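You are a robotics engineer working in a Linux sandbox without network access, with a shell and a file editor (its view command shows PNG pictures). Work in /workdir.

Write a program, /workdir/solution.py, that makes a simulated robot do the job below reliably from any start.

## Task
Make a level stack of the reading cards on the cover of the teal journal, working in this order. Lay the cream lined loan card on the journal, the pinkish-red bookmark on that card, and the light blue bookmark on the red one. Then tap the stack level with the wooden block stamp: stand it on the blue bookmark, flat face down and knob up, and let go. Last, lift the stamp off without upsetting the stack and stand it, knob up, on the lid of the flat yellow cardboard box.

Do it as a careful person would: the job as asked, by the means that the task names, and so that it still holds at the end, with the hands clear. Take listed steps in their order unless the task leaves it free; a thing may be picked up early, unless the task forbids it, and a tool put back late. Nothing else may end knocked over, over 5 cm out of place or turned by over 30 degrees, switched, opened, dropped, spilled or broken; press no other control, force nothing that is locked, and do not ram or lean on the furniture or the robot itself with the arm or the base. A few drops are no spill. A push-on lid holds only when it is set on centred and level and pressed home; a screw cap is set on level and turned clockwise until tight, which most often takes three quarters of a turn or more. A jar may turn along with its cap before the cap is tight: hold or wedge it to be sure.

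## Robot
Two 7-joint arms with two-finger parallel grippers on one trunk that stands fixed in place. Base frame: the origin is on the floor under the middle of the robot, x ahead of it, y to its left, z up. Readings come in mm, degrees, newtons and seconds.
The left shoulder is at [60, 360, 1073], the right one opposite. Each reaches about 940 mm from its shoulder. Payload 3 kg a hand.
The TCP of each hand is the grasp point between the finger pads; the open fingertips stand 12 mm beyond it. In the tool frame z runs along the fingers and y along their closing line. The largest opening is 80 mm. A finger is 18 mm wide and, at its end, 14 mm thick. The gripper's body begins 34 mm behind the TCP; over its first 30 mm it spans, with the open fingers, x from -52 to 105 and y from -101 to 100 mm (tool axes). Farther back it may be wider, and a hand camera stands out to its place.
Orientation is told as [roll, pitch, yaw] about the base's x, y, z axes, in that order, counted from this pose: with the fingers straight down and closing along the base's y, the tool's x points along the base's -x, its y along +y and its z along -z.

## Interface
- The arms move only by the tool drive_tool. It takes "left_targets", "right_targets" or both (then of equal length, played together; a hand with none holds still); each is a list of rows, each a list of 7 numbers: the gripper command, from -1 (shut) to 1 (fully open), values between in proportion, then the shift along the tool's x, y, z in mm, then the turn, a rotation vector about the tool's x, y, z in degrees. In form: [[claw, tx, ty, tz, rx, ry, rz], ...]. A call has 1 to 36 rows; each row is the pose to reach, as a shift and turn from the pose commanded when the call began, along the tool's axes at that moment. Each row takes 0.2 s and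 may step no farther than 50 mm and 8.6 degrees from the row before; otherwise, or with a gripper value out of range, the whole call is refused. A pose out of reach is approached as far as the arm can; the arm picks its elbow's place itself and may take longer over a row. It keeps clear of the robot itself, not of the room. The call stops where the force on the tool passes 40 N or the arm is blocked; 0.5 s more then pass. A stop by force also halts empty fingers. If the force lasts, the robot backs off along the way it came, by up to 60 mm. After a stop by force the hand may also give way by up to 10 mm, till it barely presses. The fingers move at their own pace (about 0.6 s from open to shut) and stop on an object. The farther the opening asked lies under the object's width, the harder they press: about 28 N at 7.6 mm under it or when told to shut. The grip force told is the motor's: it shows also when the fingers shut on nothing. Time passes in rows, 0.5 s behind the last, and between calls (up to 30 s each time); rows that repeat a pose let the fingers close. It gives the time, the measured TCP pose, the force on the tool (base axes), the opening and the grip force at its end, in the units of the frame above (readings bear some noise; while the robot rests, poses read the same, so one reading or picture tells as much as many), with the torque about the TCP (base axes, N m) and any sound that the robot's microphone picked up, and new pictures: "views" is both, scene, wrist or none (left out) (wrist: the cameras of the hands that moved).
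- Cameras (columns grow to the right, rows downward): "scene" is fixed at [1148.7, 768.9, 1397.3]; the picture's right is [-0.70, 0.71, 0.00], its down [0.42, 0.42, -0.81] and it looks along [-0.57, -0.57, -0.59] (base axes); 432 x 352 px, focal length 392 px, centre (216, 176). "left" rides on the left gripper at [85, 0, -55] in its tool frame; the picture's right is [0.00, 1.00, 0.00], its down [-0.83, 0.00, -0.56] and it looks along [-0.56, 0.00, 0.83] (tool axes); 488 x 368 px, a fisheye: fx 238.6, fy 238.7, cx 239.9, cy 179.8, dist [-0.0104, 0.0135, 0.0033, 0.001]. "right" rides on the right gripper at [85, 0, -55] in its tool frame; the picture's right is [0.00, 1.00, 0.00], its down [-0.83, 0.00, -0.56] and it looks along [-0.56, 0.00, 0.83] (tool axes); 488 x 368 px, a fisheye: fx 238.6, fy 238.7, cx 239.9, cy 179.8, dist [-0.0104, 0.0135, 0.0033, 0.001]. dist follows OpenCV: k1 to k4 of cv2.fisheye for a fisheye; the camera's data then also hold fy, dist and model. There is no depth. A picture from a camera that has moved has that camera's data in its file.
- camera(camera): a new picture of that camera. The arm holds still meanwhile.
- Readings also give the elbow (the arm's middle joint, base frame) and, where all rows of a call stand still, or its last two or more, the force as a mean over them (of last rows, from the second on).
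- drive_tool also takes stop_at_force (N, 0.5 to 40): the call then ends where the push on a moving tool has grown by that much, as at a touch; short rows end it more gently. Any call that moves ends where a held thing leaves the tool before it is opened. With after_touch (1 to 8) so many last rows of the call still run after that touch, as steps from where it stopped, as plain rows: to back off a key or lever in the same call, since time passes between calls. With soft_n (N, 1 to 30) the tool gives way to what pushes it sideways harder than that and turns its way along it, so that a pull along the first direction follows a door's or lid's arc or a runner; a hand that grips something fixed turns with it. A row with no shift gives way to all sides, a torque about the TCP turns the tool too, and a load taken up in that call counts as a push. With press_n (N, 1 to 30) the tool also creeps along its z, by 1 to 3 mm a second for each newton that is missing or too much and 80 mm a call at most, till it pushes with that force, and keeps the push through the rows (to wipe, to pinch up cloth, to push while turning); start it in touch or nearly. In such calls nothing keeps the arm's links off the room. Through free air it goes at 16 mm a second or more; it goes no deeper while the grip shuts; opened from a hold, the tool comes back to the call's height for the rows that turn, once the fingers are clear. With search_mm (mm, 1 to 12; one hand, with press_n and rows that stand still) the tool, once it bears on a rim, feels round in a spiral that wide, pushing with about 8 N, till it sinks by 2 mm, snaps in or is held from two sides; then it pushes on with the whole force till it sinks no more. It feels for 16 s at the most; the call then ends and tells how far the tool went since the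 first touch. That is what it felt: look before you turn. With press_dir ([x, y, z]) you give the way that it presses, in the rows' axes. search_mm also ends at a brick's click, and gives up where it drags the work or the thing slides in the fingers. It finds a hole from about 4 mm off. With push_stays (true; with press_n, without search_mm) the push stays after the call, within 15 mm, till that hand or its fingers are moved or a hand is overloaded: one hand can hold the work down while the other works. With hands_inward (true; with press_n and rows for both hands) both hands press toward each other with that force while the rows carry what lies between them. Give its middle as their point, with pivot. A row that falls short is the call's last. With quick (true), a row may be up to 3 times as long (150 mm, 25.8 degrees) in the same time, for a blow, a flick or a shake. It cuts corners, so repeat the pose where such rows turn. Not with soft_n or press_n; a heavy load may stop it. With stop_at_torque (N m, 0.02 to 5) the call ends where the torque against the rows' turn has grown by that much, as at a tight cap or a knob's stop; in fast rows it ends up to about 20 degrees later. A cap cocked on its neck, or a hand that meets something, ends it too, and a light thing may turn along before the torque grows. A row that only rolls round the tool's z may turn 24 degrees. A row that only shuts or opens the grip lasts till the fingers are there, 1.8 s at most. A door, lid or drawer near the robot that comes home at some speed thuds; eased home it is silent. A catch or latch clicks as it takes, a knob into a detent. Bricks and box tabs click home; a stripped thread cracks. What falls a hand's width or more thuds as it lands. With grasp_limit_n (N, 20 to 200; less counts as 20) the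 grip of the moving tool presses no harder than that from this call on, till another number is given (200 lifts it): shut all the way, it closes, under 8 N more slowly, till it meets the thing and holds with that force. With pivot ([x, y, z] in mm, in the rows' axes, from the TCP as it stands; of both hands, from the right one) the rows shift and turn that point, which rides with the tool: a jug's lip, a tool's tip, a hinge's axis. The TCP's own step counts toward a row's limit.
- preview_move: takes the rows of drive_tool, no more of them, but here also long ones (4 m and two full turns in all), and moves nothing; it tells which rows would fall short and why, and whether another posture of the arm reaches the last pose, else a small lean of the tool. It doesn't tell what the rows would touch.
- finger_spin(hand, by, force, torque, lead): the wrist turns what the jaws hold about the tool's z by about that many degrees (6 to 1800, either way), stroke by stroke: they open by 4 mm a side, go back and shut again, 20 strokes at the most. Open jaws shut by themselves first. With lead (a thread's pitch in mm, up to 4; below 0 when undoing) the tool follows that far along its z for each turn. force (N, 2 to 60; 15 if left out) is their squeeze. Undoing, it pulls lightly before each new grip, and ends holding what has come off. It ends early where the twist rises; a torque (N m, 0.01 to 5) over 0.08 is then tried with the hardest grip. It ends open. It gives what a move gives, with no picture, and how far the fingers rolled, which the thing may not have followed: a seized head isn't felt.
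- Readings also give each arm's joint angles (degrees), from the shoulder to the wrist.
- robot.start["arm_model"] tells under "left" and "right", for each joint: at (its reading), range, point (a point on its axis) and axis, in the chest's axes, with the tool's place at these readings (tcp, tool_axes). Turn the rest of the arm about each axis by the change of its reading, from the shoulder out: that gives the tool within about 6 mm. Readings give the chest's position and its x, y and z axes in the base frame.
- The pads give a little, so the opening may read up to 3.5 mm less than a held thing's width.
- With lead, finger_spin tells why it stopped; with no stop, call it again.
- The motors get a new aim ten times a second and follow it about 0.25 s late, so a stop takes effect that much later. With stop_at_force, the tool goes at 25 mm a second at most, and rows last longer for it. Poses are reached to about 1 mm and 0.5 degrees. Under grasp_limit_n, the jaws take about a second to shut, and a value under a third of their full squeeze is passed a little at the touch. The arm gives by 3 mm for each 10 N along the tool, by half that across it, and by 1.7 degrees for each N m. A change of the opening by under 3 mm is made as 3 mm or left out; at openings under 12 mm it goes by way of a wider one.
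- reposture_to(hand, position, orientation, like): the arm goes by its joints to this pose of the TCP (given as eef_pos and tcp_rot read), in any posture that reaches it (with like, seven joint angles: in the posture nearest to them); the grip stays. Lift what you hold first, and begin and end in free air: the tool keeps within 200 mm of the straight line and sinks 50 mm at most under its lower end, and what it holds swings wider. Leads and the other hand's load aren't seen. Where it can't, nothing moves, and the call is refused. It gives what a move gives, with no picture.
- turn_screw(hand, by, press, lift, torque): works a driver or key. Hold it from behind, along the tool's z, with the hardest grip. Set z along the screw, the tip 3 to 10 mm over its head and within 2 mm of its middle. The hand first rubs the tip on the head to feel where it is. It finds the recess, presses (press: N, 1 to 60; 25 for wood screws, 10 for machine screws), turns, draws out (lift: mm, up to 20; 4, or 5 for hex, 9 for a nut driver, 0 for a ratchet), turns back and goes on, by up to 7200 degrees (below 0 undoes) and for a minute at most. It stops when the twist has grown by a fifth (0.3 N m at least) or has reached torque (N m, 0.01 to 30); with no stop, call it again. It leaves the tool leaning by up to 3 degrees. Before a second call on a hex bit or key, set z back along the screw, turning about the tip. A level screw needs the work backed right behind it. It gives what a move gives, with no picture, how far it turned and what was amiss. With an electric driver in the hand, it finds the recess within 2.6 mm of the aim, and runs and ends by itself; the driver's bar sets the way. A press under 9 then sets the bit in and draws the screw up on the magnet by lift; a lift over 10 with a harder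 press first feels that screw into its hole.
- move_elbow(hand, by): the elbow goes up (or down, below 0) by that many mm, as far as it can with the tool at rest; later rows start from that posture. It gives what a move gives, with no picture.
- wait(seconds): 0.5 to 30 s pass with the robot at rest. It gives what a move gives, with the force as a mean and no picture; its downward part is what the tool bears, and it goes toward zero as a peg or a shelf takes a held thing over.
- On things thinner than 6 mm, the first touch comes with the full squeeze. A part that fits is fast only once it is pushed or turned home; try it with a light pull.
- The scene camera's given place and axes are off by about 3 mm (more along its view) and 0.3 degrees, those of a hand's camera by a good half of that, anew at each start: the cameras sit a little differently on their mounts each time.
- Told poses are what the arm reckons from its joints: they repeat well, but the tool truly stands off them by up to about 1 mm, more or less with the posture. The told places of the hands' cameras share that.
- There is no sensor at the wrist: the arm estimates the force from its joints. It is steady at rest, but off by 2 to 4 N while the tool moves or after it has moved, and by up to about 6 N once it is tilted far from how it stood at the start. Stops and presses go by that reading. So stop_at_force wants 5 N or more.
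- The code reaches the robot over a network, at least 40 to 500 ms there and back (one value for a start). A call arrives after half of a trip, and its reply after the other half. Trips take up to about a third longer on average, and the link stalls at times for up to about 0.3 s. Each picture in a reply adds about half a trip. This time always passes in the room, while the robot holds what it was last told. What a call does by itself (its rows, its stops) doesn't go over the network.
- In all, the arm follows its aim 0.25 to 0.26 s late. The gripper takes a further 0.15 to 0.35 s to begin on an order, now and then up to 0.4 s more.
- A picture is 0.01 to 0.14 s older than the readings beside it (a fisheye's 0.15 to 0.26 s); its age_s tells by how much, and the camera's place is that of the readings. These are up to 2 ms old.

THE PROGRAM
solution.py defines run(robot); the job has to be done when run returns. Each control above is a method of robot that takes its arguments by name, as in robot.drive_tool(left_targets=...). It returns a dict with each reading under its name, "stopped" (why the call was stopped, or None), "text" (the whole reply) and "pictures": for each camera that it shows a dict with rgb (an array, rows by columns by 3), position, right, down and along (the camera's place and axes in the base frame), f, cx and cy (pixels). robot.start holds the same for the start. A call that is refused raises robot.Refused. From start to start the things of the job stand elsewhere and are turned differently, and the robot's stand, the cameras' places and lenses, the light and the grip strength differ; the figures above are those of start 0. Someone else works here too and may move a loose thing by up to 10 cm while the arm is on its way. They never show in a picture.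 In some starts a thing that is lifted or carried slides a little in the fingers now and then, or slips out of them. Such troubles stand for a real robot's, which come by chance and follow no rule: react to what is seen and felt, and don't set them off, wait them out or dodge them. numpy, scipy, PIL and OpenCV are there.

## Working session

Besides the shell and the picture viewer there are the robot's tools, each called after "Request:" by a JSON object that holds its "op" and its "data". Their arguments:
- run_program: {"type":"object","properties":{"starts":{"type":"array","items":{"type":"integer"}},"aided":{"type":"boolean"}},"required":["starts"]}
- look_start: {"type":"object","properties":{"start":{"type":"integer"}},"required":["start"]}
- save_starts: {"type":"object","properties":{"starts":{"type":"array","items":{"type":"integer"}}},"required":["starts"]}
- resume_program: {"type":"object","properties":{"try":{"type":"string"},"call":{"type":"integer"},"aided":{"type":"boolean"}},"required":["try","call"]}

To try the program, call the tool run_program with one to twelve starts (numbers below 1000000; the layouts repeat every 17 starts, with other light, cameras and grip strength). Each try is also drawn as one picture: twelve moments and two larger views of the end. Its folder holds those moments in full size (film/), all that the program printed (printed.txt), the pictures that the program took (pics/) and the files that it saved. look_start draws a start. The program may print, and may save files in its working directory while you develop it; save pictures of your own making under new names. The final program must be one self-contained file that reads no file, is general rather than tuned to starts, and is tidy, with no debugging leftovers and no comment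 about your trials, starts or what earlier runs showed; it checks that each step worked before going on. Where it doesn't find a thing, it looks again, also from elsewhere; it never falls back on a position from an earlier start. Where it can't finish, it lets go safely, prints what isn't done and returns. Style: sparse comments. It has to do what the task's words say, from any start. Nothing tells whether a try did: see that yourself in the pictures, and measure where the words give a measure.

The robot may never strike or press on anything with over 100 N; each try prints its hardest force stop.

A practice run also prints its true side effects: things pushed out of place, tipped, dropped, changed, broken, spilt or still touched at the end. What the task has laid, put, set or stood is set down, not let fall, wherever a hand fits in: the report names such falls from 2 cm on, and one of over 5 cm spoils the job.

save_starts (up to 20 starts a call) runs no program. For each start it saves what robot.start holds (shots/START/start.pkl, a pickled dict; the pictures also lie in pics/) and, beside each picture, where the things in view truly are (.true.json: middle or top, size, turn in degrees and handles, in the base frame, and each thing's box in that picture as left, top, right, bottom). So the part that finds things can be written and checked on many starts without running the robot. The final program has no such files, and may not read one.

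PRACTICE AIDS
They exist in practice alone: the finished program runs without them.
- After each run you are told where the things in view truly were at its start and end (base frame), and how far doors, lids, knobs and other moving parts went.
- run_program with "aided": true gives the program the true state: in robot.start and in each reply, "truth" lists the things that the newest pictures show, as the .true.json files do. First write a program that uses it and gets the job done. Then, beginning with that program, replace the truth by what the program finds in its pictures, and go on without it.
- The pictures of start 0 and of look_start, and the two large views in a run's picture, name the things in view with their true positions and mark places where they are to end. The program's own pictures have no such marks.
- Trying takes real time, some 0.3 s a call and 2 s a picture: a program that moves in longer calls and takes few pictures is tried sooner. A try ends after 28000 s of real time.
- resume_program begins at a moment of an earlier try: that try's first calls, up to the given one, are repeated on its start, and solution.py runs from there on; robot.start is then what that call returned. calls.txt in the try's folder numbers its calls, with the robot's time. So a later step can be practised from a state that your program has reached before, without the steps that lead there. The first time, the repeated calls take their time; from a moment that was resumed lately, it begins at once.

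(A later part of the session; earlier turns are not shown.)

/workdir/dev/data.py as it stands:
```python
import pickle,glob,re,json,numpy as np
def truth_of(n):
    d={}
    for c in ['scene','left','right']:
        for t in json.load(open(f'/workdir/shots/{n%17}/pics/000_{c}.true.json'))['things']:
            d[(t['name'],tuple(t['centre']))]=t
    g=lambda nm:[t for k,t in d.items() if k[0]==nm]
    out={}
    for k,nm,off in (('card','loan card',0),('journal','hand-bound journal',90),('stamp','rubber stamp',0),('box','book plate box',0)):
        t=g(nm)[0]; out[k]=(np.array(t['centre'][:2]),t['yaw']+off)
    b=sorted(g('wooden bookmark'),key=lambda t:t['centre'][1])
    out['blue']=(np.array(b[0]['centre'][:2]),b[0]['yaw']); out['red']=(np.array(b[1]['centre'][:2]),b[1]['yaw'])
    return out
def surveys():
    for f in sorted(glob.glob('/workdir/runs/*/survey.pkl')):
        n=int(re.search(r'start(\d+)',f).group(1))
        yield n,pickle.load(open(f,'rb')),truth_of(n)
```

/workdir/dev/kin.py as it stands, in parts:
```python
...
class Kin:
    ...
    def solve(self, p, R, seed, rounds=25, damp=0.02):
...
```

```bash
cd /workdir; mkdir -p src; cat > src/a_base.py <<'E'
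"""Stack the loan card and two bookmarks on the journal, tap them with the stamp, stand the stamp on the box."""
from dataclasses import dataclass, replace
from itertools import product

import cv2
import numpy as np
from scipy import ndimage
from scipy.spatial.transform import Rotation

# Lengths are in mm and angles in degrees. Sizes: length, width, height.
SIZE = {'journal': (150, 112, 17.5), 'card': (127, 76, 0.8), 'red': (140, 36, 3), 'blue': (140, 36, 3),
        'box': (100, 75, 22), 'stamp': (56, 28, 73)}
BLOCK_HEIGHT, KNOB_HEIGHT, KNOB_RADIUS = 21, 60, 12.7
TIP, FINGER = 12, 14
UP = np.array([0., 0., 1.])
TOOL_DOWN = np.diag([-1., 1., -1.])


class Setback(Exception):
    """A step did not work out; it may be tried again after a fresh look."""


def unit(angle):
    a = np.radians(angle)
    return np.stack([np.cos(a), np.sin(a), np.zeros_like(a)], -1)


def bearing(v):
    return np.degrees(np.arctan2(v[..., 1], v[..., 0]))


def wrap(angle, period=180):
    return (angle + period / 2) % period - period / 2


def norm(v):
    return np.linalg.norm(v, axis=-1)


def ramp(x, zero, one):
    return np.clip((x - zero) / (one - zero), 0, 1)


def corners(*spans):
    return np.array(list(product(*spans)), float)


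@dataclass
class Thing:
    """A thing lying level: `at` is the middle of its underside, `yaw` the way of its long side."""
    name: str
    at: np.ndarray
    yaw: float

    @property
    def size(self):
        return np.array(SIZE[self.name], float)

    @property
    def axes(self):
        return np.array([unit(self.yaw), unit(self.yaw + 90), UP])

    @property
    def top(self):
        return self.at + self.size[2] * UP

    def world(self, local):
        return self.at + np.asarray(local) @ self.axes

    def local(self, points):
        return (points - self.at) @ self.axes.T

    def rim(self, step=10, grow=0):
        """Points round the underside's edge and their outward normals, in the thing's own axes."""
        half = self.size[:2] / 2 + grow
        points, normals = [], []
        for axis, sign in product((0, 1), (-1, 1)):
            count = max(3, int(2 * half[1 - axis] / step))
            side = np.zeros((count, 3))
            side[:, axis] = sign * half[axis]
            side[:, 1 - axis] = np.linspace(-1, 1, count) * (half[1 - axis] - 3)
            points.append(side)
            normals.append(np.tile(sign * np.eye(3)[axis], (count, 1)))
        return np.vstack(points), np.vstack(normals)

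    def distance(self, points):
        local = self.local(points)
        half = self.size / 2
        if self.name == 'stamp':
            half[2] = BLOCK_HEIGHT / 2
        out = np.abs(local - half[2] * UP) - half
        gap = norm(np.maximum(out, 0)) + np.minimum(out.max(-1), 0)
        if self.name == 'stamp':
            gap = np.minimum(gap, norm(local - np.clip(local[..., 2:], 0, KNOB_HEIGHT) * UP) - KNOB_RADIUS)
        return gap

    def offset_from(self, other):
        return norm((self.at - other.at)[:2]), abs(wrap(self.yaw - other.yaw))

E
cat > src/b_vision.py <<'E'

# ---------------------------------------------------------------- seeing

def likeness(name, tint):
    """How much a colour is that of the named thing. Colours are log ratios against the desk's wood."""
    light, rg, gb = np.moveaxis(tint, -1, 0)
    if name == 'desk':
        return ramp(abs(rg), .09, .05) * ramp(gb, -.15, -.10) * ramp(gb, .19, .13) * ramp(light, -.9, -.7)
    if name == 'stamp':
        return ramp(rg, -.08, -.04) * ramp(rg, .2, .13) * ramp(gb, -.16, -.09) * ramp(gb, .6, .45)
    if name == 'card':
        return (ramp(rg + gb, -.14, -.23) * ramp(rg + gb, -.58, -.46) * ramp(rg, -.04, -.08)
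                * ramp(gb, -.04, -.10) * ramp(light, -.25, -.05))
    if name == 'red':
        return ramp(rg - gb, .15, .35) * ramp(rg, 0, .08) * ramp(gb, -.05, -.15)
    if name == 'blue':
        return ramp(rg + gb, -.42, -.56) * ramp(rg - gb, -.2, -.08) * ramp(rg, -.1, -.18) * ramp(light, -.75, -.5)
    if name == 'box':
        return ramp(gb - rg, .07, .17) * ramp(rg, -.01, -.04) * ramp(rg, -.3, -.2) * ramp(light, -.7, -.5)
    return ramp(rg, -.22, -.36) * ramp(gb - rg, .03, .15) * ramp(light, .1, -.1)


class View:
    """One picture, with the hand that carries the camera and its load masked out."""

    def __init__(self, picture, level, tool=None, load=None):
        self.picture = picture
        self.eye = np.asarray(picture['position'], float)
        self.axes = np.array([picture['right'], picture['down'], picture['along']], float)
        log = np.log(cv2.GaussianBlur(np.asarray(picture['rgb'], np.float32), (0, 0), 0.6) + 8)
        self.tint = np.dstack([log.mean(2), log[..., 0] - log[..., 1], log[..., 1] - log[..., 2],
                               self.free_pixels(log.shape[:2], tool, load)]).astype(np.float32)
        x, y = np.meshgrid(np.arange(540, 860, 6), np.arange(-700, 700, 6))
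        tint, seen = self.sample(np.dstack([x, y, np.full(x.shape, level)]))
        wood = seen & (abs(tint[..., 1] - .15) < .11) & (abs(tint[..., 2] - .25) < .19)
        self.tint[..., :3] -= np.median(tint[wood], 0) if wood.sum() > 40 else (5.1, .15, .25)

    def free_pixels(self, shape, tool, load):
        free = np.ones(shape, np.uint8)
        if tool is None:
            return free
        rows, cols = np.indices(shape)
        free[np.hypot(cols - self.picture['cx'], rows - self.picture['cy']) > 1.05 * self.picture['f']] = 0
        free[rows > self.picture['cy'] + 0.5 * self.picture['f']] = 0
        at, frame, gap = tool
        parts = [at + corners((-12, 12), side * (gap / 2 + np.array(y)), z) @ frame.T
                 for side in (-1, 1) for y, z in (((-1, 16), (-16, 14)), ((0, 30), (-40, -6)))]
        for part in parts + ([] if load is None else [load]):
            cv2.fillConvexPoly(free, cv2.convexHull(self.pixels(part).clip(-2000, 2000).astype(np.int32)), 0)
        return cv2.erode(free, np.ones((3, 3), np.uint8))

    def pixels(self, points):
        camera = self.picture
        local = (points - self.eye) @ self.axes.T
        if camera.get('model') == 'fisheye':
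            radius = np.maximum(norm(local[..., :2]), 1e-6)
            angle = np.arctan2(radius, local[..., 2])
            scale = angle * np.polyval([*camera['dist'][::-1], 1], angle ** 2) / radius
        else:
            scale = 1 / np.maximum(local[..., 2], 1e-3)
        focal = camera['f'], camera.get('fy', camera['f'])
        return local[..., :2] * scale[..., None] * focal + (camera['cx'] - .5, camera['cy'] - .5)

    def sample(self, points):
        """The colours seen at these points, and whether they are in view at all."""
        flat = self.pixels(points).reshape(-1, 2).clip(-9, 9999).astype(np.float32)
        padded = np.pad(flat, ((0, -len(flat) % 1024), (0, 0))).reshape(-1, 1024, 2)
        values = cv2.remap(self.tint, padded, None, cv2.INTER_LINEAR).reshape(-1, 4)[:len(flat)]
        values = values.reshape(*points.shape[:-1], 4)
        return values[..., :3], values[..., 3] > .99

    def weight(self, points):
        return (300 / np.maximum(norm(points - self.eye), 150)) ** 2


def ground(x0, x1, y0, y1, z, step):
    x, y = np.meshgrid(np.arange(x0, x1, step), np.arange(y0, y1, step), indexing='ij')
    return np.dstack([x, y, np.full(x.shape, z)]).astype(float)


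def blend(views, points, measure):
    """A measure of colour averaged over the views, nearer ones counting more, and where any view sees."""
    total = weights = 0
    for view in views:
        tint, seen = view.sample(points)
        weight = seen * view.weight(points)
        total, weights = total + weight * measure(tint), weights + weight
    return total / np.maximum(weights, 1e-6), weights > 0


def desk_level(views):
    """The height at which the views agree best on the pattern of the desk's top."""
    def agreement(z):
        points = ground(560, 820, -600, 600, z, 4)
        total = squares = 0
        for view in views:
            tint, seen = view.sample(points)
            fine = (cv2.GaussianBlur(tint, (0, 0), .7) - cv2.GaussianBlur(tint, (0, 0), 2)) * (1, 3, 3)
            fine = np.tanh(fine / .05) * ndimage.binary_erosion(seen, iterations=4)[..., None]
            total, squares = total + fine, squares + fine ** 2
        return (total ** 2).sum() / squares.sum()
    rough = max(np.arange(680., 841, 8), key=agreement)
    return max(rough + np.arange(-6, 7), key=agreement)


def find_edge(views, level, near=None):
    """The desk's front edge as a point on it and the heading that leads in from it, or None."""
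    origin, heading = near or (np.array([560., 0, level]), 0.)
    reach, turn, span, step = (24, 4, 170, 1.) if near else (200, 16, 600, 3.)
    inward, along = np.arange(-reach, reach + 1, step), np.arange(-span, span + 1, 5 * step)
    best, width = (0.3, None), 5
    for angle in heading + np.arange(-turn, turn + .1, .5):
        points = origin + inward[:, None, None] * unit(angle) + along[None, :, None] * unit(angle + 90)
        wood, seen = blend(views, points, lambda tint: likeness('desk', tint))
        mean = ndimage.uniform_filter1d(wood, width, 0)
        seen = ndimage.minimum_filter1d(seen, width, 0)
        both = seen[width:] & seen[:-width]
        rise = ((mean[width:] - mean[:-width]) * both).sum(1) / np.maximum(both.sum(1), len(along) / 4)
        i = rise.argmax()
        if rise[i] > best[0]:
            best = rise[i], (origin + (inward[i] + step * width / 2) * unit(angle), angle)
    return best[1]


def outline_likeness(name, tint):
    if name != 'journal':
        return likeness(name, tint)
    return np.maximum(likeness(name, tint), .6 * (1 - likeness('stamp', tint)))


def fit_outline(views, thing, reaches=(9, 5, 3)):
    """Move the thing onto its outline in the views. Also gives the share of the outline that agrees."""
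    rim, outward = thing.rim(6)
    share, step, width = 0, .5, 5
    for reach in reaches:
        offsets = np.arange(-reach - step * width, reach + step * width + .1, step)
        rows, shifts, weights, visible = [], [], [], []
        points, normals = thing.world(rim), outward @ thing.axes
        for view in views:
            far_side = ((view.eye - points) * normals).sum(1) < 0
            edge = points + np.where(far_side | (thing.size[2] < 5), thing.size[2], 0)[:, None] * UP
            tint, seen = view.sample(edge[:, None] + normals[:, None] * offsets[:, None])
            mean = ndimage.uniform_filter1d(outline_likeness(thing.name, tint), width, 1)
            drop = (mean[:, :-width] - mean[:, width:])[:, width // 2:-(width // 2)]
            peak = drop.max(1)
            crest = np.maximum(drop - .8 * peak[:, None], 0) + 1e-9
            places = (offsets[:-width] + step * width / 2)[width // 2:-(width // 2)]
            shifts.append((crest * places).sum(1) / crest.sum(1))
            visible.append(seen.all(1) * view.weight(edge))
            weights.append(visible[-1] * (peak > .25))
            rows.append(np.column_stack([normals[:, :2], np.cross(points - thing.at, normals)[:, 2] / 50]))
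        rows, shifts, weights = np.vstack(rows), np.concatenate(shifts), np.concatenate(weights)
        change = np.zeros(3)
        for scale in (reach, reach / 2, 1.5, 1.5):
            robust = rows.T * weights / (1 + ((shifts - rows @ change) / scale) ** 2) ** 2
            change = np.linalg.solve(robust @ rows + .02 * np.eye(3), robust @ shifts)
        thing = Thing(thing.name, thing.at + (*change[:2], 0), thing.yaw + np.degrees(change[2] / 50))
        agreeing = weights * (abs(shifts - rows @ change) < 2.5)
        covered = (np.sum(visible, 0) > 0).mean()
        share = agreeing.sum() / max(np.sum(visible), 1e-6) * ramp(covered, .15, .4)
    return thing, share


def find_flat(views, name, window, level):
    """The flat thing that lies at this level somewhere in the window (x0, x1, y0, y1), or None."""
    length, width, height = SIZE[name]
    step, ring = 3, 9
    points = ground(*window, level + height, step)

    def measure(tint):
        cover = [.6 * likeness(other, tint) for other in ('card', 'red', 'blue') if name == 'journal']
        return np.max([likeness(name, tint)] + cover, 0)
    like, seen = blend(views, points, measure)
    half = int(np.hypot(length, width) / 2 / step) + 5
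    cells = np.mgrid[-half:half + 1, -half:half + 1].transpose(1, 2, 0) * step

    def mean_under(mask):
        kernel = (mask / mask.sum()).astype(np.float32)
        total, part = (cv2.filter2D(a.astype(np.float32), -1, kernel, borderType=cv2.BORDER_CONSTANT)
                       for a in (like, seen))
        return total / (.75 * part + .25)
    best, thing = .42, None
    for yaw in range(0, 180, 6):
        out = np.maximum(abs(cells @ unit(yaw)[:2]) - length / 2, abs(cells @ unit(yaw + 90)[:2]) - width / 2)
        score = mean_under(out < -1) - mean_under((out > 2) & (out < 2 + ring))
        i = np.unravel_index(score.argmax(), score.shape)
        if score[i] > best:
            best, thing = score[i], Thing(name, points[i] - height * UP, yaw)
    if thing is None:
        return None
    thing, share = fit_outline(views, thing)
    DEBUG[name] = best, share
    return thing if share > .45 else None

DEBUG = {}
E
cat > dev/t1.py <<'E'
import sys,time; sys.path.insert(0,'dev')
from data import *
for f in('a_base','b_vision'): exec(open(f'src/{f}.py').read())
def frame(rpy): return Rotation.from_euler('xyz',rpy,degrees=True).as_matrix()@TOOL_DOWN
def views_of(rs,level=760):
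    return [View(r['pictures'][c],level,(np.array(r[c+'_eef_pos']),frame(r[c+'_tcp_rot']),r[c+'_finger_gap'])) for r in rs for c in('left','right') if c in r['pictures']]
if __name__=='__main__':
  sets=[(n,r,t) for n,r,t in surveys()]+[(n,[pickle.load(open(f'shots/{n}/start.pkl','rb'))],truth_of(n)) for n in range(17)]
  for n,rs,T in sets:
    V=views_of(rs); t=time.time()
    z=desk_level(V) if len(V)>2 else 0; t1=time.time()
    e=find_edge(V,760.); t2=time.time()
    s='%2d z%d edge %s %.1f %.1f |'%(n,z,e and int(e[0][0]),t1-t,t2-t1)+('%.1f'%e[1] if e else '')
    for k in('card','journal','red','blue','box'):
        DEBUG.clear(); th=find_flat(V,k,(400,1050,-750,750),760.)
        d=DEBUG.get(k,(0,0))
        s+=' %s '%k[0:2]+('NONE' if th is None else '%.1f/%.1f'%(norm(th.at[:2]-T[k][0]),wrap(th.yaw-T[k][1])))+'(%.2f %.2f)'%d
    print(s,'%.1f'%(time.time()-t2))
E
python3 dev/t1.py
```

```text
17 z760 edge 559 1.0 1.0 |5.5 ca 1.4/0.3(0.98 0.99) jo 0.7/-0.2(0.93 0.85) re 5.4/-0.2(0.83 0.58) bl 5.1/-0.7(0.91 0.88) bo 5.3/-0.7(0.58 0.46) 3.8
18 z761 edge 514 1.0 1.0 |-4.0 ca 2.4/0.4(0.98 0.96) jo 1.4/-0.1(0.90 0.73) re 2.5/-0.3(0.88 0.62) bl 3.0/-0.3(0.85 0.70) bo 0.9/0.6(0.73 0.57) 3.5
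19 z765 edge 532 1.0 1.0 |4.5 ca 0.4/-0.1(0.93 0.87) jo 1.0/0.2(0.95 0.76) re 3.9/-0.1(0.81 0.76) bl 3.6/-0.0(0.87 0.83) bo 4.4/0.2(0.79 0.79) 3.6
20 z768 edge 526 1.0 1.0 |-5.5 ca 5.4/-0.0(0.93 0.83) jo 4.1/-0.4(0.91 0.59) re 2.1/-0.7(0.86 0.91) bl 0.5/0.3(0.77 0.87) bo 0.8/-0.2(0.91 0.58) 3.5
21 z764 edge 511 1.0 1.0 |3.5 ca 4.1/0.1(0.96 0.94) jo 2.3/0.2(0.94 0.78) re 2.9/0.8(0.83 0.67) bl 1.8/0.2(0.88 0.79) bo 0.6/0.6(0.87 0.88) 3.6
22 z763 edge 505 1.0 1.0 |0.5 ca 1.4/0.4(0.99 0.96) jo 0.9/-0.3(0.97 0.87) re 2.2/0.2(0.89 0.95) bl 2.5/-0.4(0.91 1.00) bo 2.1/-0.4(0.78 0.74) 3.5
23 z762 edge 550 1.0 1.0 |2.0 ca 2.4/0.3(0.94 0.83) jo 1.5/-0.6(0.76 0.69) re NONE(0.88 0.35) bl 1.5/0.4(0.85 0.82) bo 1.4/0.3(0.71 0.64) 3.6
24 z763 edge 541 1.0 1.0 |1.0 ca 4.0/-0.3(0.97 0.87) jo 2.2/-0.1(0.92 0.61) re 2.6/0.8(0.89 0.82) bl 2.7/-0.1(0.90 0.97) bo 2.2/-0.4(0.75 0.77) 3.5
25 z763 edge 517 1.0 1.0 |-1.0 ca 0.7/-0.7(0.97 1.00) jo 1.5/-0.6(0.94 0.69) re 1.7/0.0(0.91 0.95) bl 1.4/0.6(0.91 0.95) bo 2.2/0.7(0.82 0.73) 3.6
 0 z0 edge 553 0.0 0.2 |5.5 ca 4.1/0.4(0.94 0.96) jo 1.8/-0.1(0.90 0.92) re 4.9/0.1(0.88 0.89) bl 3.3/-0.5(0.93 0.97) bo NONE(0.00 0.00) 3.0
 1 z0 edge 508 0.0 0.2 |-4.0 ca 3.5/0.2(0.97 0.88) jo 1.2/-0.3(0.96 0.72) re 0.4/-0.3(0.90 0.81) bl 1.0/-0.3(0.89 0.84) bo 1.1/0.6(0.91 0.58) 3.0
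 2 z0 edge 529 0.0 0.2 |4.5 ca 1.7/0.0(0.94 0.83) jo 2.9/-0.0(0.93 0.65) re 2.7/-1.8(0.76 0.71) bl 4.7/-1.1(0.76 0.75) bo NONE(0.80 0.44) 3.0
 3 z0 edge 523 0.0 0.2 |-5.5 ca 2.0/0.1(0.99 0.94) jo 1.6/0.1(0.94 0.67) re 1.8/-1.2(0.86 0.88) bl 2.6/0.5(0.87 0.84) bo 2.1/-0.2(0.82 1.00) 3.0
 4 z0 edge 508 0.0 0.2 |4.0 ca 3.0/-0.6(0.96 0.88) jo 1.6/0.1(0.89 0.87) re 4.2/0.6(0.82 0.86) bl 4.4/-0.2(0.84 0.63) bo 5.4/0.4(0.86 0.49) 2.9
 5 z0 edge 505 0.0 0.2 |0.0 ca 1.1/0.9(0.98 1.00) jo 0.7/-0.4(0.97 0.83) re 3.4/-0.1(0.87 0.66) bl 4.4/-0.7(0.83 0.77) bo 6.3/-1.7(0.80 0.62) 2.9
 6 z0 edge 550 0.0 0.2 |2.0 ca 3.5/0.2(0.94 0.89) jo 5.0/-0.6(0.87 0.59) re NONE(0.78 0.42) bl 4.1/-0.2(0.87 0.92) bo 1.8/0.2(0.82 0.67) 2.9
 7 z0 edge 538 0.0 0.2 |1.0 ca 2.6/-0.4(0.99 1.00) jo 2.4/-0.2(0.90 0.77) re 2.6/0.7(0.93 0.98) bl 2.8/-0.0(0.90 0.80) bo 2.1/-0.4(0.77 0.90) 3.0
 8 z0 edge 514 0.0 0.2 |-1.0 ca 1.8/-0.5(0.99 1.00) jo 1.7/0.2(0.95 0.86) re 3.7/-0.4(0.86 0.59) bl 4.2/0.7(0.84 0.75) bo NONE(0.00 0.00) 2.9
 9 z0 edge 535 0.0 0.2 |-2.0 ca 3.2/0.4(0.94 0.87) jo 0.9/1.9(0.92 0.67) re 1.7/0.4(0.89 0.73) bl 3.1/1.1(0.72 0.66) bo 6.5/0.8(0.71 0.85) 3.0
10 z0 edge 553 0.0 0.2 |5.5 ca 0.7/0.1(0.96 0.91) jo 1.3/-1.1(0.93 0.88) re 4.6/0.6(0.76 0.60) bl NONE(0.66 0.37) bo 1.5/0.6(0.94 0.87) 2.9
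11 z0 edge 511 0.0 0.2 |3.0 ca 0.9/0.2(0.98 1.00) jo 1.6/-0.6(0.87 0.96) re 4.4/0.3(0.86 0.63) bl 1.4/-0.0(0.92 0.98) bo 2.3/-1.3(0.83 0.82) 2.9
12 z0 edge 535 0.0 0.2 |-3.0 ca 2.1/-0.1(0.98 1.00) jo 1.5/0.4(0.93 0.89) re 3.8/-0.1(0.87 0.95) bl 4.0/-0.4(0.88 0.97) bo 3.5/0.2(0.87 1.00) 2.9
13 z0 edge 511 0.0 0.2 |6.5 ca 2.5/-0.1(1.00 1.00) jo 2.0/-0.6(0.90 0.73) re 3.9/-0.1(0.85 0.94) bl 5.0/0.7(0.84 0.89) bo 2.9/-0.3(0.97 0.97) 2.9
14 z0 edge 523 0.0 0.2 |2.0 ca 7.2/-0.4(0.96 0.93) jo 4.5/0.4(0.88 0.63) re 287.3/-13.0(0.69 0.50) bl 3.6/-0.6(0.84 0.90) bo NONE(0.00 0.00) 2.9
15 z0 edge 541 0.0 0.2 |6.5 ca 3.9/0.1(0.94 0.96) jo 5.1/-0.3(0.80 0.67) re 3.4/-0.2(0.80 0.53) bl 3.5/-0.3(0.91 0.86) bo NONE(0.69 0.30) 2.9
16 z0 edge 535 0.0 0.2 |-5.5 ca 1.8/-0.5(0.94 0.86) jo 0.6/-0.5(0.91 0.82) re 4.6/-0.9(0.71 0.54) bl 3.3/4.3(0.65 0.46) bo NONE(0.69 0.37) 2.9
```

```bash
cd /workdir; cat > dev/t2.py <<'E'
exec(open('dev/t1.py').read().split("if __name__")[0])
np.set_printoptions(precision=1,suppress=True,linewidth=150)
from scipy.optimize import least_squares
allr=[]
for n,rs,T in surveys():
  for c in('left','right'):
    obs=[]
    for r in rs:
      v=View(r['pictures'][c],760,(np.array(r[c+'_eef_pos']),frame(r[c+'_tcp_rot']),80))
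      for k in('card','red','blue'):
        t0=Thing(k,np.array([*T[k][0],760.]),T[k][1])
        if not v.sample(t0.world(t0.rim(10,10)[0]))[1].all(): continue
        t,sh=fit_outline([v],t0)
        if sh>.8: obs.append((v.pixels(t0.top),v.pixels(t.top)-v.pixels(t0.top),t.at-t0.at))
    d=np.array([o[1] for o in obs]); p=np.array([o[0] for o in obs])-[240,180]
    A=np.zeros((len(d)*2,4)); A[0::2,0]=1;A[1::2,1]=1;A[:,2]=p.ravel()/100;A[0::2,3]=-p[:,1]/100;A[1::2,3]=p[:,0]/100
    x=np.linalg.lstsq(A,d.ravel(),rcond=None)[0]; allr.append(x)
    print(n,c,len(d),'px',d.mean(0),'mm',np.mean([o[2][:2] for o in obs],0),'fit',np.round(x,2).tolist(),'res %.2f'%np.std(A@x-d.ravel()), rs[0]['pictures'][c]['cx'],rs[0]['pictures'][c]['cy'],rs[0]['pictures'][c]['f'])
print(np.round(np.mean(allr,0),2).tolist(),np.round(np.std(allr,0),2).tolist())
E
python3 dev/t2.py
```

```text
17 left 5 px [-0.4 -0.4] mm [-0.8 -0.8] fit [-0.28, -0.44, -0.03, -0.13] res 0.19 239.9 179.8 238.6
17 right 9 px [-2.9 -1.3] mm [-2.  -5.3] fit [-2.88, -1.26, 0.02, -0.0] res 0.40 239.9 179.8 238.6
18 left 10 px [ 1.  -0.3] mm [-0.6  2.5] fit [1.11, -0.37, 0.06, -0.17] res 0.23 239.9 179.8 238.6
18 right 5 px [-0.3 -1.7] mm [-3.4 -0.7] fit [-0.94, -1.31, 0.72, -0.05] res 0.33 239.9 179.8 238.6
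19 left 7 px [0.2 0.2] mm [0.4 0.2] fit [0.09, -0.22, -0.13, -0.27] res 0.24 239.9 179.8 238.6
19 right 6 px [ 2.1 -0.9] mm [-1.7  4.1] fit [1.93, -1.46, -0.28, 0.51] res 0.30 239.9 179.8 238.6
20 left 7 px [-2.4  0.9] mm [ 1.6 -5.3] fit [-2.6, 0.65, -0.42, -0.08] res 0.30 239.9 179.8 238.6
20 right 6 px [-0.   0.2] mm [0.5 0.5] fit [-0.59, 0.47, 0.42, -0.01] res 0.22 239.9 179.8 238.6
21 left 13 px [-1.5  0.8] mm [ 1.7 -3.7] fit [-1.57, 0.62, -0.35, -0.22] res 0.33 239.9 179.8 238.6
21 right 10 px [-0.3 -1.1] mm [-2.5 -1.2] fit [-0.55, -0.52, 0.34, -0.4] res 0.29 239.9 179.8 238.6
22 left 6 px [-0.7  0.2] mm [ 0.3 -1.5] fit [-0.71, 0.29, 0.09, 0.04] res 0.19 239.9 179.8 238.6
22 right 4 px [-1.2 -0.6] mm [-0.9 -2.2] fit [-1.24, 0.1, 0.52, -0.49] res 0.23 239.9 179.8 238.6
23 left 8 px [0.9 0.9] mm [1.6 1.9] fit [0.85, 1.19, 0.4, 0.31] res 0.25 239.9 179.8 238.6
23 right 9 px [-1. -1.] mm [-1.8 -3. ] fit [-0.7, -0.84, -0.21, -0.2] res 0.41 239.9 179.8 238.6
24 left 11 px [-0.1 -1.6] mm [-3.4  0.2] fit [0.76, -1.41, 0.82, -0.03] res 0.20 239.9 179.8 238.6
24 right 10 px [-0.8 -0.3] mm [-0.7 -1.8] fit [-1.33, -0.91, 0.33, 0.56] res 0.27 239.9 179.8 238.6
25 left 10 px [-0.5 -0.4] mm [-1.  -1.1] fit [-0.38, -0.16, 0.33, 0.12] res 0.21 239.9 179.8 238.6
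25 right 10 px [-0.6 -0. ] mm [-0.1 -1.5] fit [-0.38, 0.57, 0.01, -0.55] res 0.29 239.9 179.8 238.6
[-0.52, -0.28, 0.15, -0.06] [1.18, 0.79, 0.35, 0.29]
```

```bash
cd /workdir; cat >> dev/data.py <<'E'
def loadpic(path):
    from PIL import Image
    p={k:(np.array(v) if isinstance(v,list) else v) for k,v in json.load(open(path[:-4]+'.json')).items()}
    p['rgb']=np.array(Image.open(path).convert('RGB')); return p
def tool_of(p,gap=80):
    y=p['right']; x=-0.8272*p['down']-0.5619*p['along']; z=np.cross(x,y); R=np.array([x,y,z]).T
    return p['position']-R@[85,0,-55],R,gap
E
cat > dev/t3.py <<'E'
exec(open('dev/t1.py').read().split("if __name__")[0])
from PIL import Image
out=[]
for f,at,yaw in (('117',[871,451,760],42),('119',[871,451,760],42),('121',[871,451,760],42),('124',[871,451,810],42)):
    p=loadpic(f'runs/005_start0/pics/{f}_left.png'); v=View(p,760,tool_of(p)); t=Thing('stamp',np.array(at,float),yaw)
    c=v.pixels(t.at+30*UP).astype(int); S=3; h=85 if f=='124' else 56; S=340/(2*h)
    im=cv2.resize(p['rgb'][c[1]-h+10:c[1]+h+10,c[0]-h:c[0]+h],(340,340),interpolation=cv2.INTER_CUBIC)
    def dots(P,col):
        for u in ((v.pixels(P)-[c[0]-h,c[1]-h+10]+.5)*S-.5): cv2.circle(im,tuple(np.round(u).astype(int).tolist()),1,col,-1)
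    r=t.rim(6)[0]
    dots(t.world(r+2*UP),(0,0,255)); dots(t.world(r+21*UP),(0,255,0))
    k=t.at+60*UP; d=(k-v.eye)/norm(k-v.eye); a=np.cross(d,UP); a/=norm(a); b=np.cross(d,a); an=np.linspace(0,6.28,20)[:,None]
    dots(k+12.7*(np.cos(an)*a+np.sin(an)*b),(255,0,0))
    for s in(-1,1): dots(t.at+np.arange(22,48,4)[:,None]*UP+s*6.5*a,(255,0,255))
    out.append(im)
Image.fromarray(np.hstack(out)).save('dev/o.png')
E
python3 dev/t3.py
```

```text
(no output)
```

View /workdir/dev/o.png

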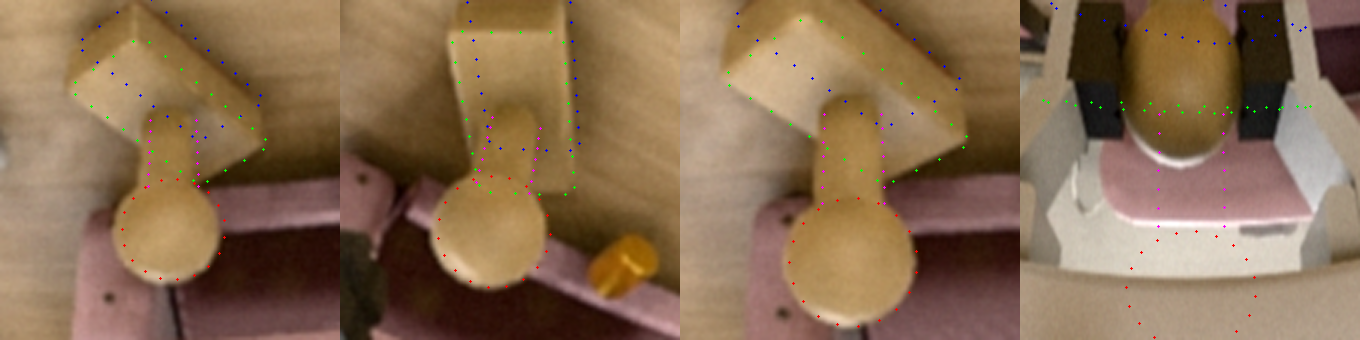

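```bash
cd /workdir; python3 - <<'E'
s=open('src/b_vision.py').read()
s=s.replace("""        agreeing = weights * (abs(shifts - rows @ change) < 2.5)
""","""        agreeing = weights * (abs(shifts - rows @ change) < np.concatenate(slack))
""").replace("rows, shifts, weights, visible = [], [], [], []","rows, shifts, weights, visible, slack = [], [], [], [], []").replace("""            visible.append(seen""","""            slack.append(1 + norm(edge - view.eye) / 100)
            visible.append(seen""").replace("reaches=(9, 5, 3)","reaches=(10, 7, 6)").replace("share > .45","share > .55")
s=s.replace("\nDEBUG = {}\n",'''

def edge_strength(view, points, normals):
    """How clearly the colour changes across model edges, and whether they are in view."""
    apart = (.6 + norm(points - view.eye) / 190)[..., None] * normals
    (inner, seen), (outer, also) = view.sample(points - apart), view.sample(points + apart)
    return np.tanh(norm((inner - outer) * (1, 2, 2)) / .22), seen & also


def knob_fit(view, places):
    """Evidence in one view for the stamp's ball and neck standing at each place, and its weight."""
    ball = places + KNOB_HEIGHT * UP
    ray = (ball - view.eye) / norm(ball - view.eye)[:, None]
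    across = unit(bearing(ray) + 90)
    upward = np.cross(ray, across)
    angles = np.radians(np.linspace(-140, 140, 13))[:, None]
    outward = np.sin(angles) * across[:, None] + np.cos(angles) * upward[:, None]
    ring, seen = edge_strength(view, ball[:, None] + KNOB_RADIUS * outward, outward)
    inner = edge_strength(view, ball[:, None] + .4 * KNOB_RADIUS * outward[:, ::3], outward[:, ::3])[0]
    body = np.concatenate([ball[:, None] + .65 * KNOB_RADIUS * outward[:, ::2],
                           places[:, None] + np.array([[12], [25], [40]]) * UP], 1)
    wood = likeness('stamp', view.sample(body)[0]).mean(1)
    weakest = np.sort(ring, 1)[:, :8].mean(1)
    fit = (ring.mean(1) + weakest - .6 * inner.mean(1)) / 2 - 1.2 * (1 - wood)
    return fit, (seen.mean(1) > .8) * view.weight(ball)


def block_fit(view, places, yaws):
    """The same for the edges of the stamp's block."""
    rim, outward = Thing('stamp', np.zeros(3), 0).rim(7)
    axes = np.stack([unit(yaws), unit(yaws + 90), np.tile(UP, (len(yaws), 1))], 1)
    feet, normals = places[:, None] + rim @ axes, outward @ axes
    facing = ((view.eye - feet) * normals).sum(2) > .25 * norm(view.eye - feet)
    points = np.concatenate([feet + BLOCK_HEIGHT * UP, feet + UP], 1)
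    rays = (points - view.eye) / norm(points - view.eye)[..., None]
    across = np.cross(rays, np.tile(np.cross(UP, normals), (1, 2, 1)))
    strength, seen = edge_strength(view, points, across / norm(across)[..., None])
    used = seen & np.concatenate([np.ones_like(facing), facing], 1)
    for height, radius in ((KNOB_HEIGHT, KNOB_RADIUS + 1), (42, 8), (31, 8)):
        used &= norm(np.cross((places + height * UP - view.eye)[:, None], rays)) > radius
    wood = likeness('stamp', view.sample(places[:, None] + (.6 * rim[::2]) @ axes + BLOCK_HEIGHT * UP)[0]).mean(1)
    fit = (strength * used).sum(1) / np.maximum(used.sum(1), 1) - 1.2 * (1 - wood)
    return fit, (seen.mean(1) > .6) * view.weight(places)


def over_views(views, fit, *poses):
    results = [fit(view, *poses) for view in views]
    return sum(value * weight for value, weight in results) / (sum(weight for _, weight in results) + .1)


def find_stamp(views, window, level):
    """The stamp standing knob up at this level somewhere in the window, or None."""
    grid = ground(*window, level, 3)
    wood = blend(views, grid + KNOB_HEIGHT * UP, lambda tint: likeness('stamp', tint))[0]
    shade = blend(views, grid + 12 * UP, lambda tint: tint[..., 0].clip(-.6, .1))[0]
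    hopeful = (wood > .6) & (ndimage.uniform_filter(shade, 7) < -.03)
    if not hopeful.any():
        return None
    knob = np.full(hopeful.shape, -1.)
    knob[hopeful] = over_views(views, knob_fit, grid[hopeful])
    peaks = np.argwhere((knob == ndimage.maximum_filter(knob, 7)) & (knob > 0))
    found = []
    for peak in sorted(map(tuple, peaks), key=lambda i: -knob[i])[:6]:
        at, yaw = grid[peak], 0.
        for shifts, turns in (((-2, 0, 2), np.arange(0, 180, 10)), ((-1, 0, 1), (-6, -3, 0, 3, 6)),
                              ((-.6, 0, .6), (-2, 0, 2))):
            tries = corners(shifts, shifts, (0,), turns)
            places, yaws = at + tries[:, :3], yaw + tries[:, 3]
            score = (over_views(views, knob_fit, places) + over_views(views, block_fit, places, yaws)) / 2
            at, yaw = places[score.argmax()], yaws[score.argmax()]
        found.append((score.max(), Thing('stamp', at, yaw)))
    DEBUG['stamp'] = sorted([(round(f[0], 2), f[1].at[:2].round().tolist()) for f in found])[::-1][:3]
    score, stamp = max(found, key=lambda pair: pair[0], default=(0, None))
    return stamp if score > .3 else None

DEBUG = {}
''')
open('src/b_vision.py','w').write(s)
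s=open('src/a_base.py').read().replace("21, 60, 12.7","21, 60, 13")
open('src/a_base.py','w').write(s)
E
cat > dev/t4.py <<'E'
exec(open('dev/t1.py').read().split("if __name__")[0])
sets=[(n,r,t) for n,r,t in surveys()]+[(n,[pickle.load(open(f'shots/{n}/start.pkl','rb'))],truth_of(n)) for n in range(0,17,2)]
for n,rs,T in sets:
    V=views_of(rs); t=time.time(); DEBUG.clear()
    th=find_stamp(V,(500,1020,-700,700),760.)
    print(n,'NONE' if th is None else '%.1f/%.1f'%(norm(th.at[:2]-T['stamp'][0]),wrap(th.yaw-T['stamp'][1])),str(DEBUG.get('stamp')).replace('np.float64',''),'%.1f'%(time.time()-t))
for f,at,yaw in [(f,[871,451,760],42) for f in('115','116','117','119','120','121')]+[('134',[674,191,781],23)]:
    p=loadpic(f'runs/005_start0/pics/{f}_left.png'); v=View(p,760,tool_of(p)); DEBUG.clear()
    th=find_stamp([v],(at[0]-120,at[0]+120,at[1]-120,at[1]+120),at[2])
    print(f,'NONE' if th is None else '%.1f/%.1f'%(norm(th.at[:2]-at[:2]),wrap(th.yaw-yaw)),str(DEBUG.get('stamp')).replace('np.float64',''))
E
python3 dev/t4.py
```

```text
17 1.2/-5.0 [((0.76), [872.0, 450.0]), ((0.54), [856.0, 426.0]), ((0.46), [1023.0, -177.0])] 3.1
18 1.4/0.0 [((0.67), [882.0, 121.0]), ((0.45), [995.0, -442.0]), ((0.4), [520.0, -17.0])] 2.6
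19 1.4/-6.0 [((0.59), [780.0, 83.0]), ((0.44), [1005.0, -367.0]), ((0.42), [999.0, -246.0])] 2.7
20 5.4/-2.0 [((0.69), [873.0, 277.0]), ((0.4), [875.0, 301.0]), ((0.39), [853.0, 289.0])] 2.6
21 1.5/5.0 [((0.62), [790.0, 143.0]), ((0.4), [1010.0, -376.0]), ((0.4), [981.0, -369.0])] 2.6
22 3.2/0.0 [((0.74), [814.0, 105.0]), ((0.5), [989.0, -228.0]), ((0.45), [982.0, -317.0])] 2.6
23 2.2/2.0 [((0.64), [940.0, 165.0]), ((0.45), [1015.0, -402.0]), ((0.41), [918.0, 182.0])] 2.8
24 1.0/1.0 [((0.68), [802.0, 90.0]), ((0.5), [990.0, -359.0]), ((0.47), [1019.0, -361.0])] 2.7
25 2.8/-2.0 [((0.71), [814.0, 88.0]), ((0.43), [1018.0, -411.0]), ((0.4), [986.0, -409.0])] 2.6
0 650.9/37.0 [((0.52), [906.0, -199.0]), ((0.48), [915.0, -127.0]), ((0.47), [879.0, 458.0])] 0.5
2 4.5/-2.0 [((0.61), [777.0, 80.0]), ((0.49), [878.0, -266.0]), ((0.43), [925.0, -265.0])] 0.5
4 32.6/11.0 [((0.53), [758.0, 142.0]), ((0.46), [531.0, -414.0]), ((0.34), [830.0, -237.0])] 0.5
6 4.3/-3.0 [((0.53), [936.0, 160.0]), ((0.43), [976.0, -184.0]), ((0.41), [815.0, -1.0])] 0.5
8 11.5/40.0 [((0.57), [806.0, 83.0]), ((0.49), [931.0, -167.0]), ((0.46), [902.0, -410.0])] 0.5
10 6.2/2.0 [((0.59), [820.0, 98.0]), ((0.47), [576.0, -331.0]), ((0.44), [886.0, -159.0])] 0.5
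12 1.4/4.0 [((0.66), [837.0, 324.0]), ((0.43), [813.0, 343.0]), ((0.41), [770.0, -635.0])] 0.5
14 10.0/-4.0 [((0.63), [826.0, 191.0]), ((0.46), [824.0, -235.0]), ((0.41), [841.0, -234.0])] 0.4
16 5.9/-3.0 [((0.67), [830.0, -93.0]), ((0.57), [977.0, -314.0]), ((0.53), [971.0, -308.0])] 0.5
115 1.9/4.0 [((0.75), [869.0, 450.0]), ((0.56), [841.0, 454.0]), ((0.45), [856.0, 432.0])]
116 2.1/-2.0 [((0.76), [872.0, 449.0]), ((0.45), [850.0, 485.0]), ((0.43), [845.0, 461.0])]
117 1.7/1.0 [((0.84), [872.0, 450.0]), ((0.51), [840.0, 453.0]), ((0.43), [815.0, 443.0])]
119 0.4/0.0 [((0.84), [871.0, 451.0]), ((0.55), [833.0, 404.0]), ((0.51), [847.0, 443.0])]
120 1.2/-1.0 [((0.78), [870.0, 450.0]), ((0.53), [901.0, 423.0]), ((0.52), [916.0, 417.0])]
121 1.1/1.0 [((0.86), [870.0, 451.0]), ((0.4), [827.0, 454.0]), ((0.37), [835.0, 559.0])]
134 1.1/-2.0 [((0.78), [674.0, 190.0]), ((0.47), [716.0, 130.0]), ((0.36), [748.0, 73.0])]
```

```bash
cd /workdir; python3 - <<'E'
s=open('src/b_vision.py').read()
s=s.replace("\nDEBUG = {}\n",'''

class Clutter:
    """How high the other things on the desk may be: space through which bare desk is seen is empty."""
    WINDOW, STEP, KNOWN, TALL = (420, 1140, -900, 900), 6, 150, 360

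    def __init__(self, views, level, edge, things):
        self.level = level
        base = ground(*self.WINDOW, level, self.STEP)
        inside = (base - edge[0]) @ unit(edge[1])
        rises = np.arange(0, self.KNOWN, self.STEP)
        height = np.full(inside.shape, self.TALL)
        height[inside < 10] = 0
        for rise in rises:
            open_cells = height == self.TALL
            points = base[open_cells] + rise * UP
            votes = np.zeros(len(points))
            for view in views:
                tint, seen = view.sample(points)
                hits = view.eye + (points - view.eye) * (view.eye[2] - level) / (view.eye[2] - level - rise)
                bare = likeness('desk', tint) * ramp(tint[:, 0], -.42, -.28)
                for thing in things:
                    if thing.size[2] < 5:
                        bare[thing.distance(hits) < 8] = 1
                votes += seen * bare * ((hits - edge[0]) @ unit(edge[1]) > 0)
            height[open_cells] = np.where(votes > 1.3, rise, self.TALL)
        for thing in things:
            height[thing.distance(base + UP) < 13] = 0
        self.height = ndimage.grey_opening(height, size=(2, 2))
        solid = self.height[..., None] > np.arange(0, self.TALL + 60, self.STEP)
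        self.field = ((ndimage.distance_transform_edt(~solid) - ndimage.distance_transform_edt(solid) - .5)
                      * self.STEP).astype(np.float32)

    def distance(self, points):
        cells = (points - (self.WINDOW[0], self.WINDOW[2], self.level)) / self.STEP
        return ndimage.map_coordinates(self.field, np.moveaxis(cells, -1, 0), order=1, mode='nearest')

DEBUG = {}
''')
open('src/b_vision.py','w').write(s)
E
cat > dev/t5.py <<'E'
exec(open('dev/t1.py').read().split("if __name__")[0])
from PIL import Image
out=[]
for n,rs,T in surveys():
    if n not in (17,18,21,23,24,25): continue
    V=views_of(rs)+[View(rs[0]['pictures']['scene'],760)]; t=time.time()
    e=find_edge(V[:-1],760.); th=[Thing(k,np.array([*v[0],760.]),v[1]) for k,v in T.items()]
    t=time.time(); C=Clutter(V,760,e,th); print(time.time()-t)
    im=cv2.applyColorMap((np.minimum(C.height,150)*1.7).astype(np.uint8),cv2.COLORMAP_TURBO)[...,::-1]
    im=cv2.resize(im,None,fx=2.2,fy=2.2,interpolation=cv2.INTER_NEAREST)
    f=lambda P:np.round((P[...,1::-1]-[-900,420])/6*2.2+1).astype(np.int32)
    for x in th: cv2.polylines(im,[f(x.world(corners((-.5,.5),(-.5,.5),(0,))[[0,1,3,2]]*x.size))],True,(255,255,255))
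    for x in rs[-1]['truth']:
        if 'lever' in x['name'] or 'wheel' in x['name']: cv2.circle(im,tuple(f(np.array(x['handles'][0])).tolist()),3,(255,0,255),-1)
    out.append(im)
Image.fromarray(np.vstack([np.hstack(out[i:i+2]) for i in(0,2,4)])).save('dev/o.png')
E
python3 dev/t5.py
```

```text
1.676769733428955
1.806743860244751
1.753978967666626
1.5475068092346191
1.4936730861663818
1.5299482345581055
```

View /workdir/dev/o.png

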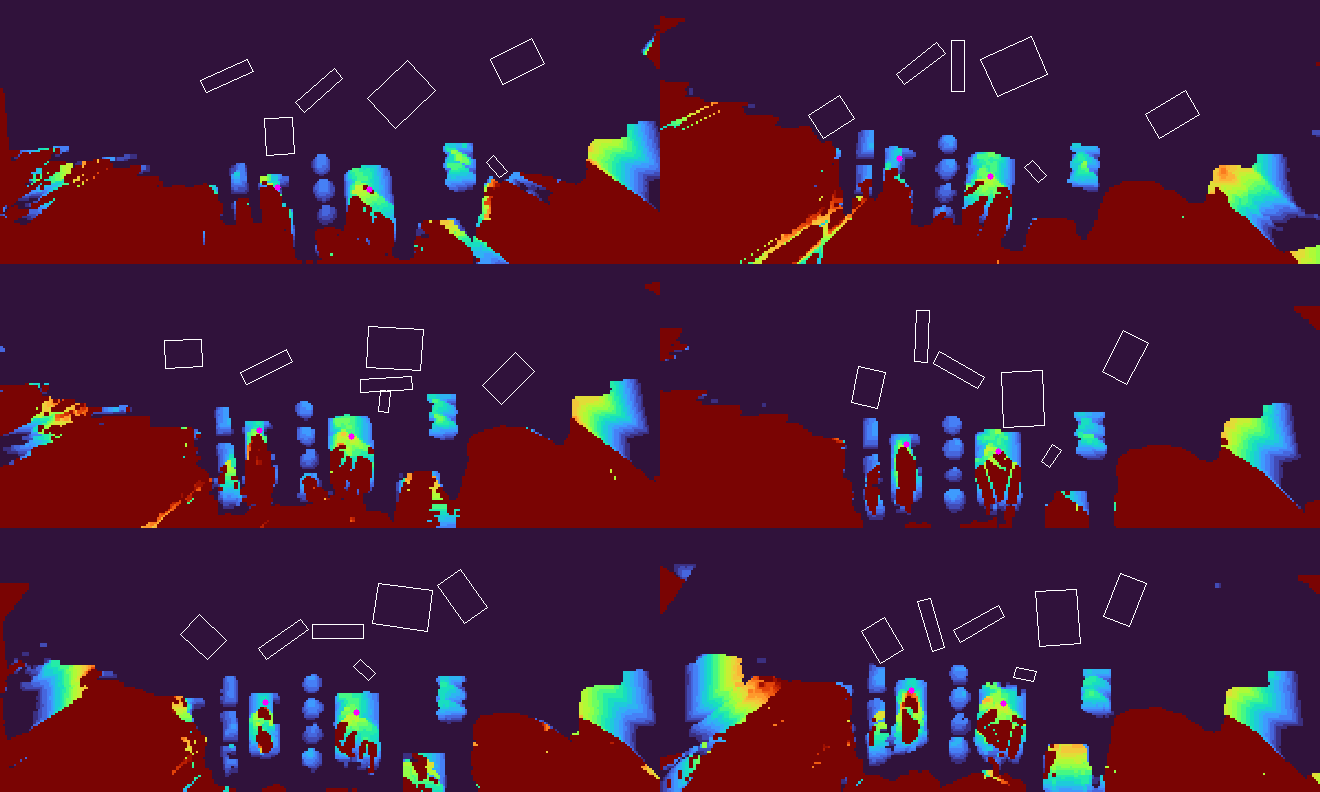

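```bash
cd /workdir
cat > dev/t3.py <<'E'
exec(open('dev/t1.py').read().split("if __name__")[0])
from PIL import Image
p=loadpic('runs/005_start0/pics/121_left.png'); at,R,_=tool_of(p); v=View(p,760,(at,R,80))
Z,Y=np.meshgrid(np.arange(25,-45,-.2),np.arange(20,100,.2),indexing='ij')
out=[]
for x in (9,):
    uv=v.pixels(at+np.dstack([0*Y+x,Y,Z])@R.T).astype(np.float32); im=cv2.remap(p['rgb'],uv,None,cv2.INTER_CUBIC)
    for z in range(20,-45,-10): cv2.line(im,(0,int((25-z)*5)),(400,int((25-z)*5)),(0,255,0) if z==0 else (0,120,255),1)
    for y in range(20,100,10): cv2.line(im,((y-20)*5,0),((y-20)*5,350),(0,255,0) if y==40 else (0,120,255),1)
    out.append(im)
m=p['rgb'].copy(); m[v.tint[...,3]<.5]//=np.array([1,2,2],np.uint8); out.append(m[18:])
Image.fromarray(np.hstack(out)).save('dev/o.png')
E
python3 dev/t3.py; python3 -c "import scipy,numpy,cv2;print(scipy.__version__,numpy.__version__,cv2.__version__)"
```

```text
1.16.1 2.3.5 4.12.0
```

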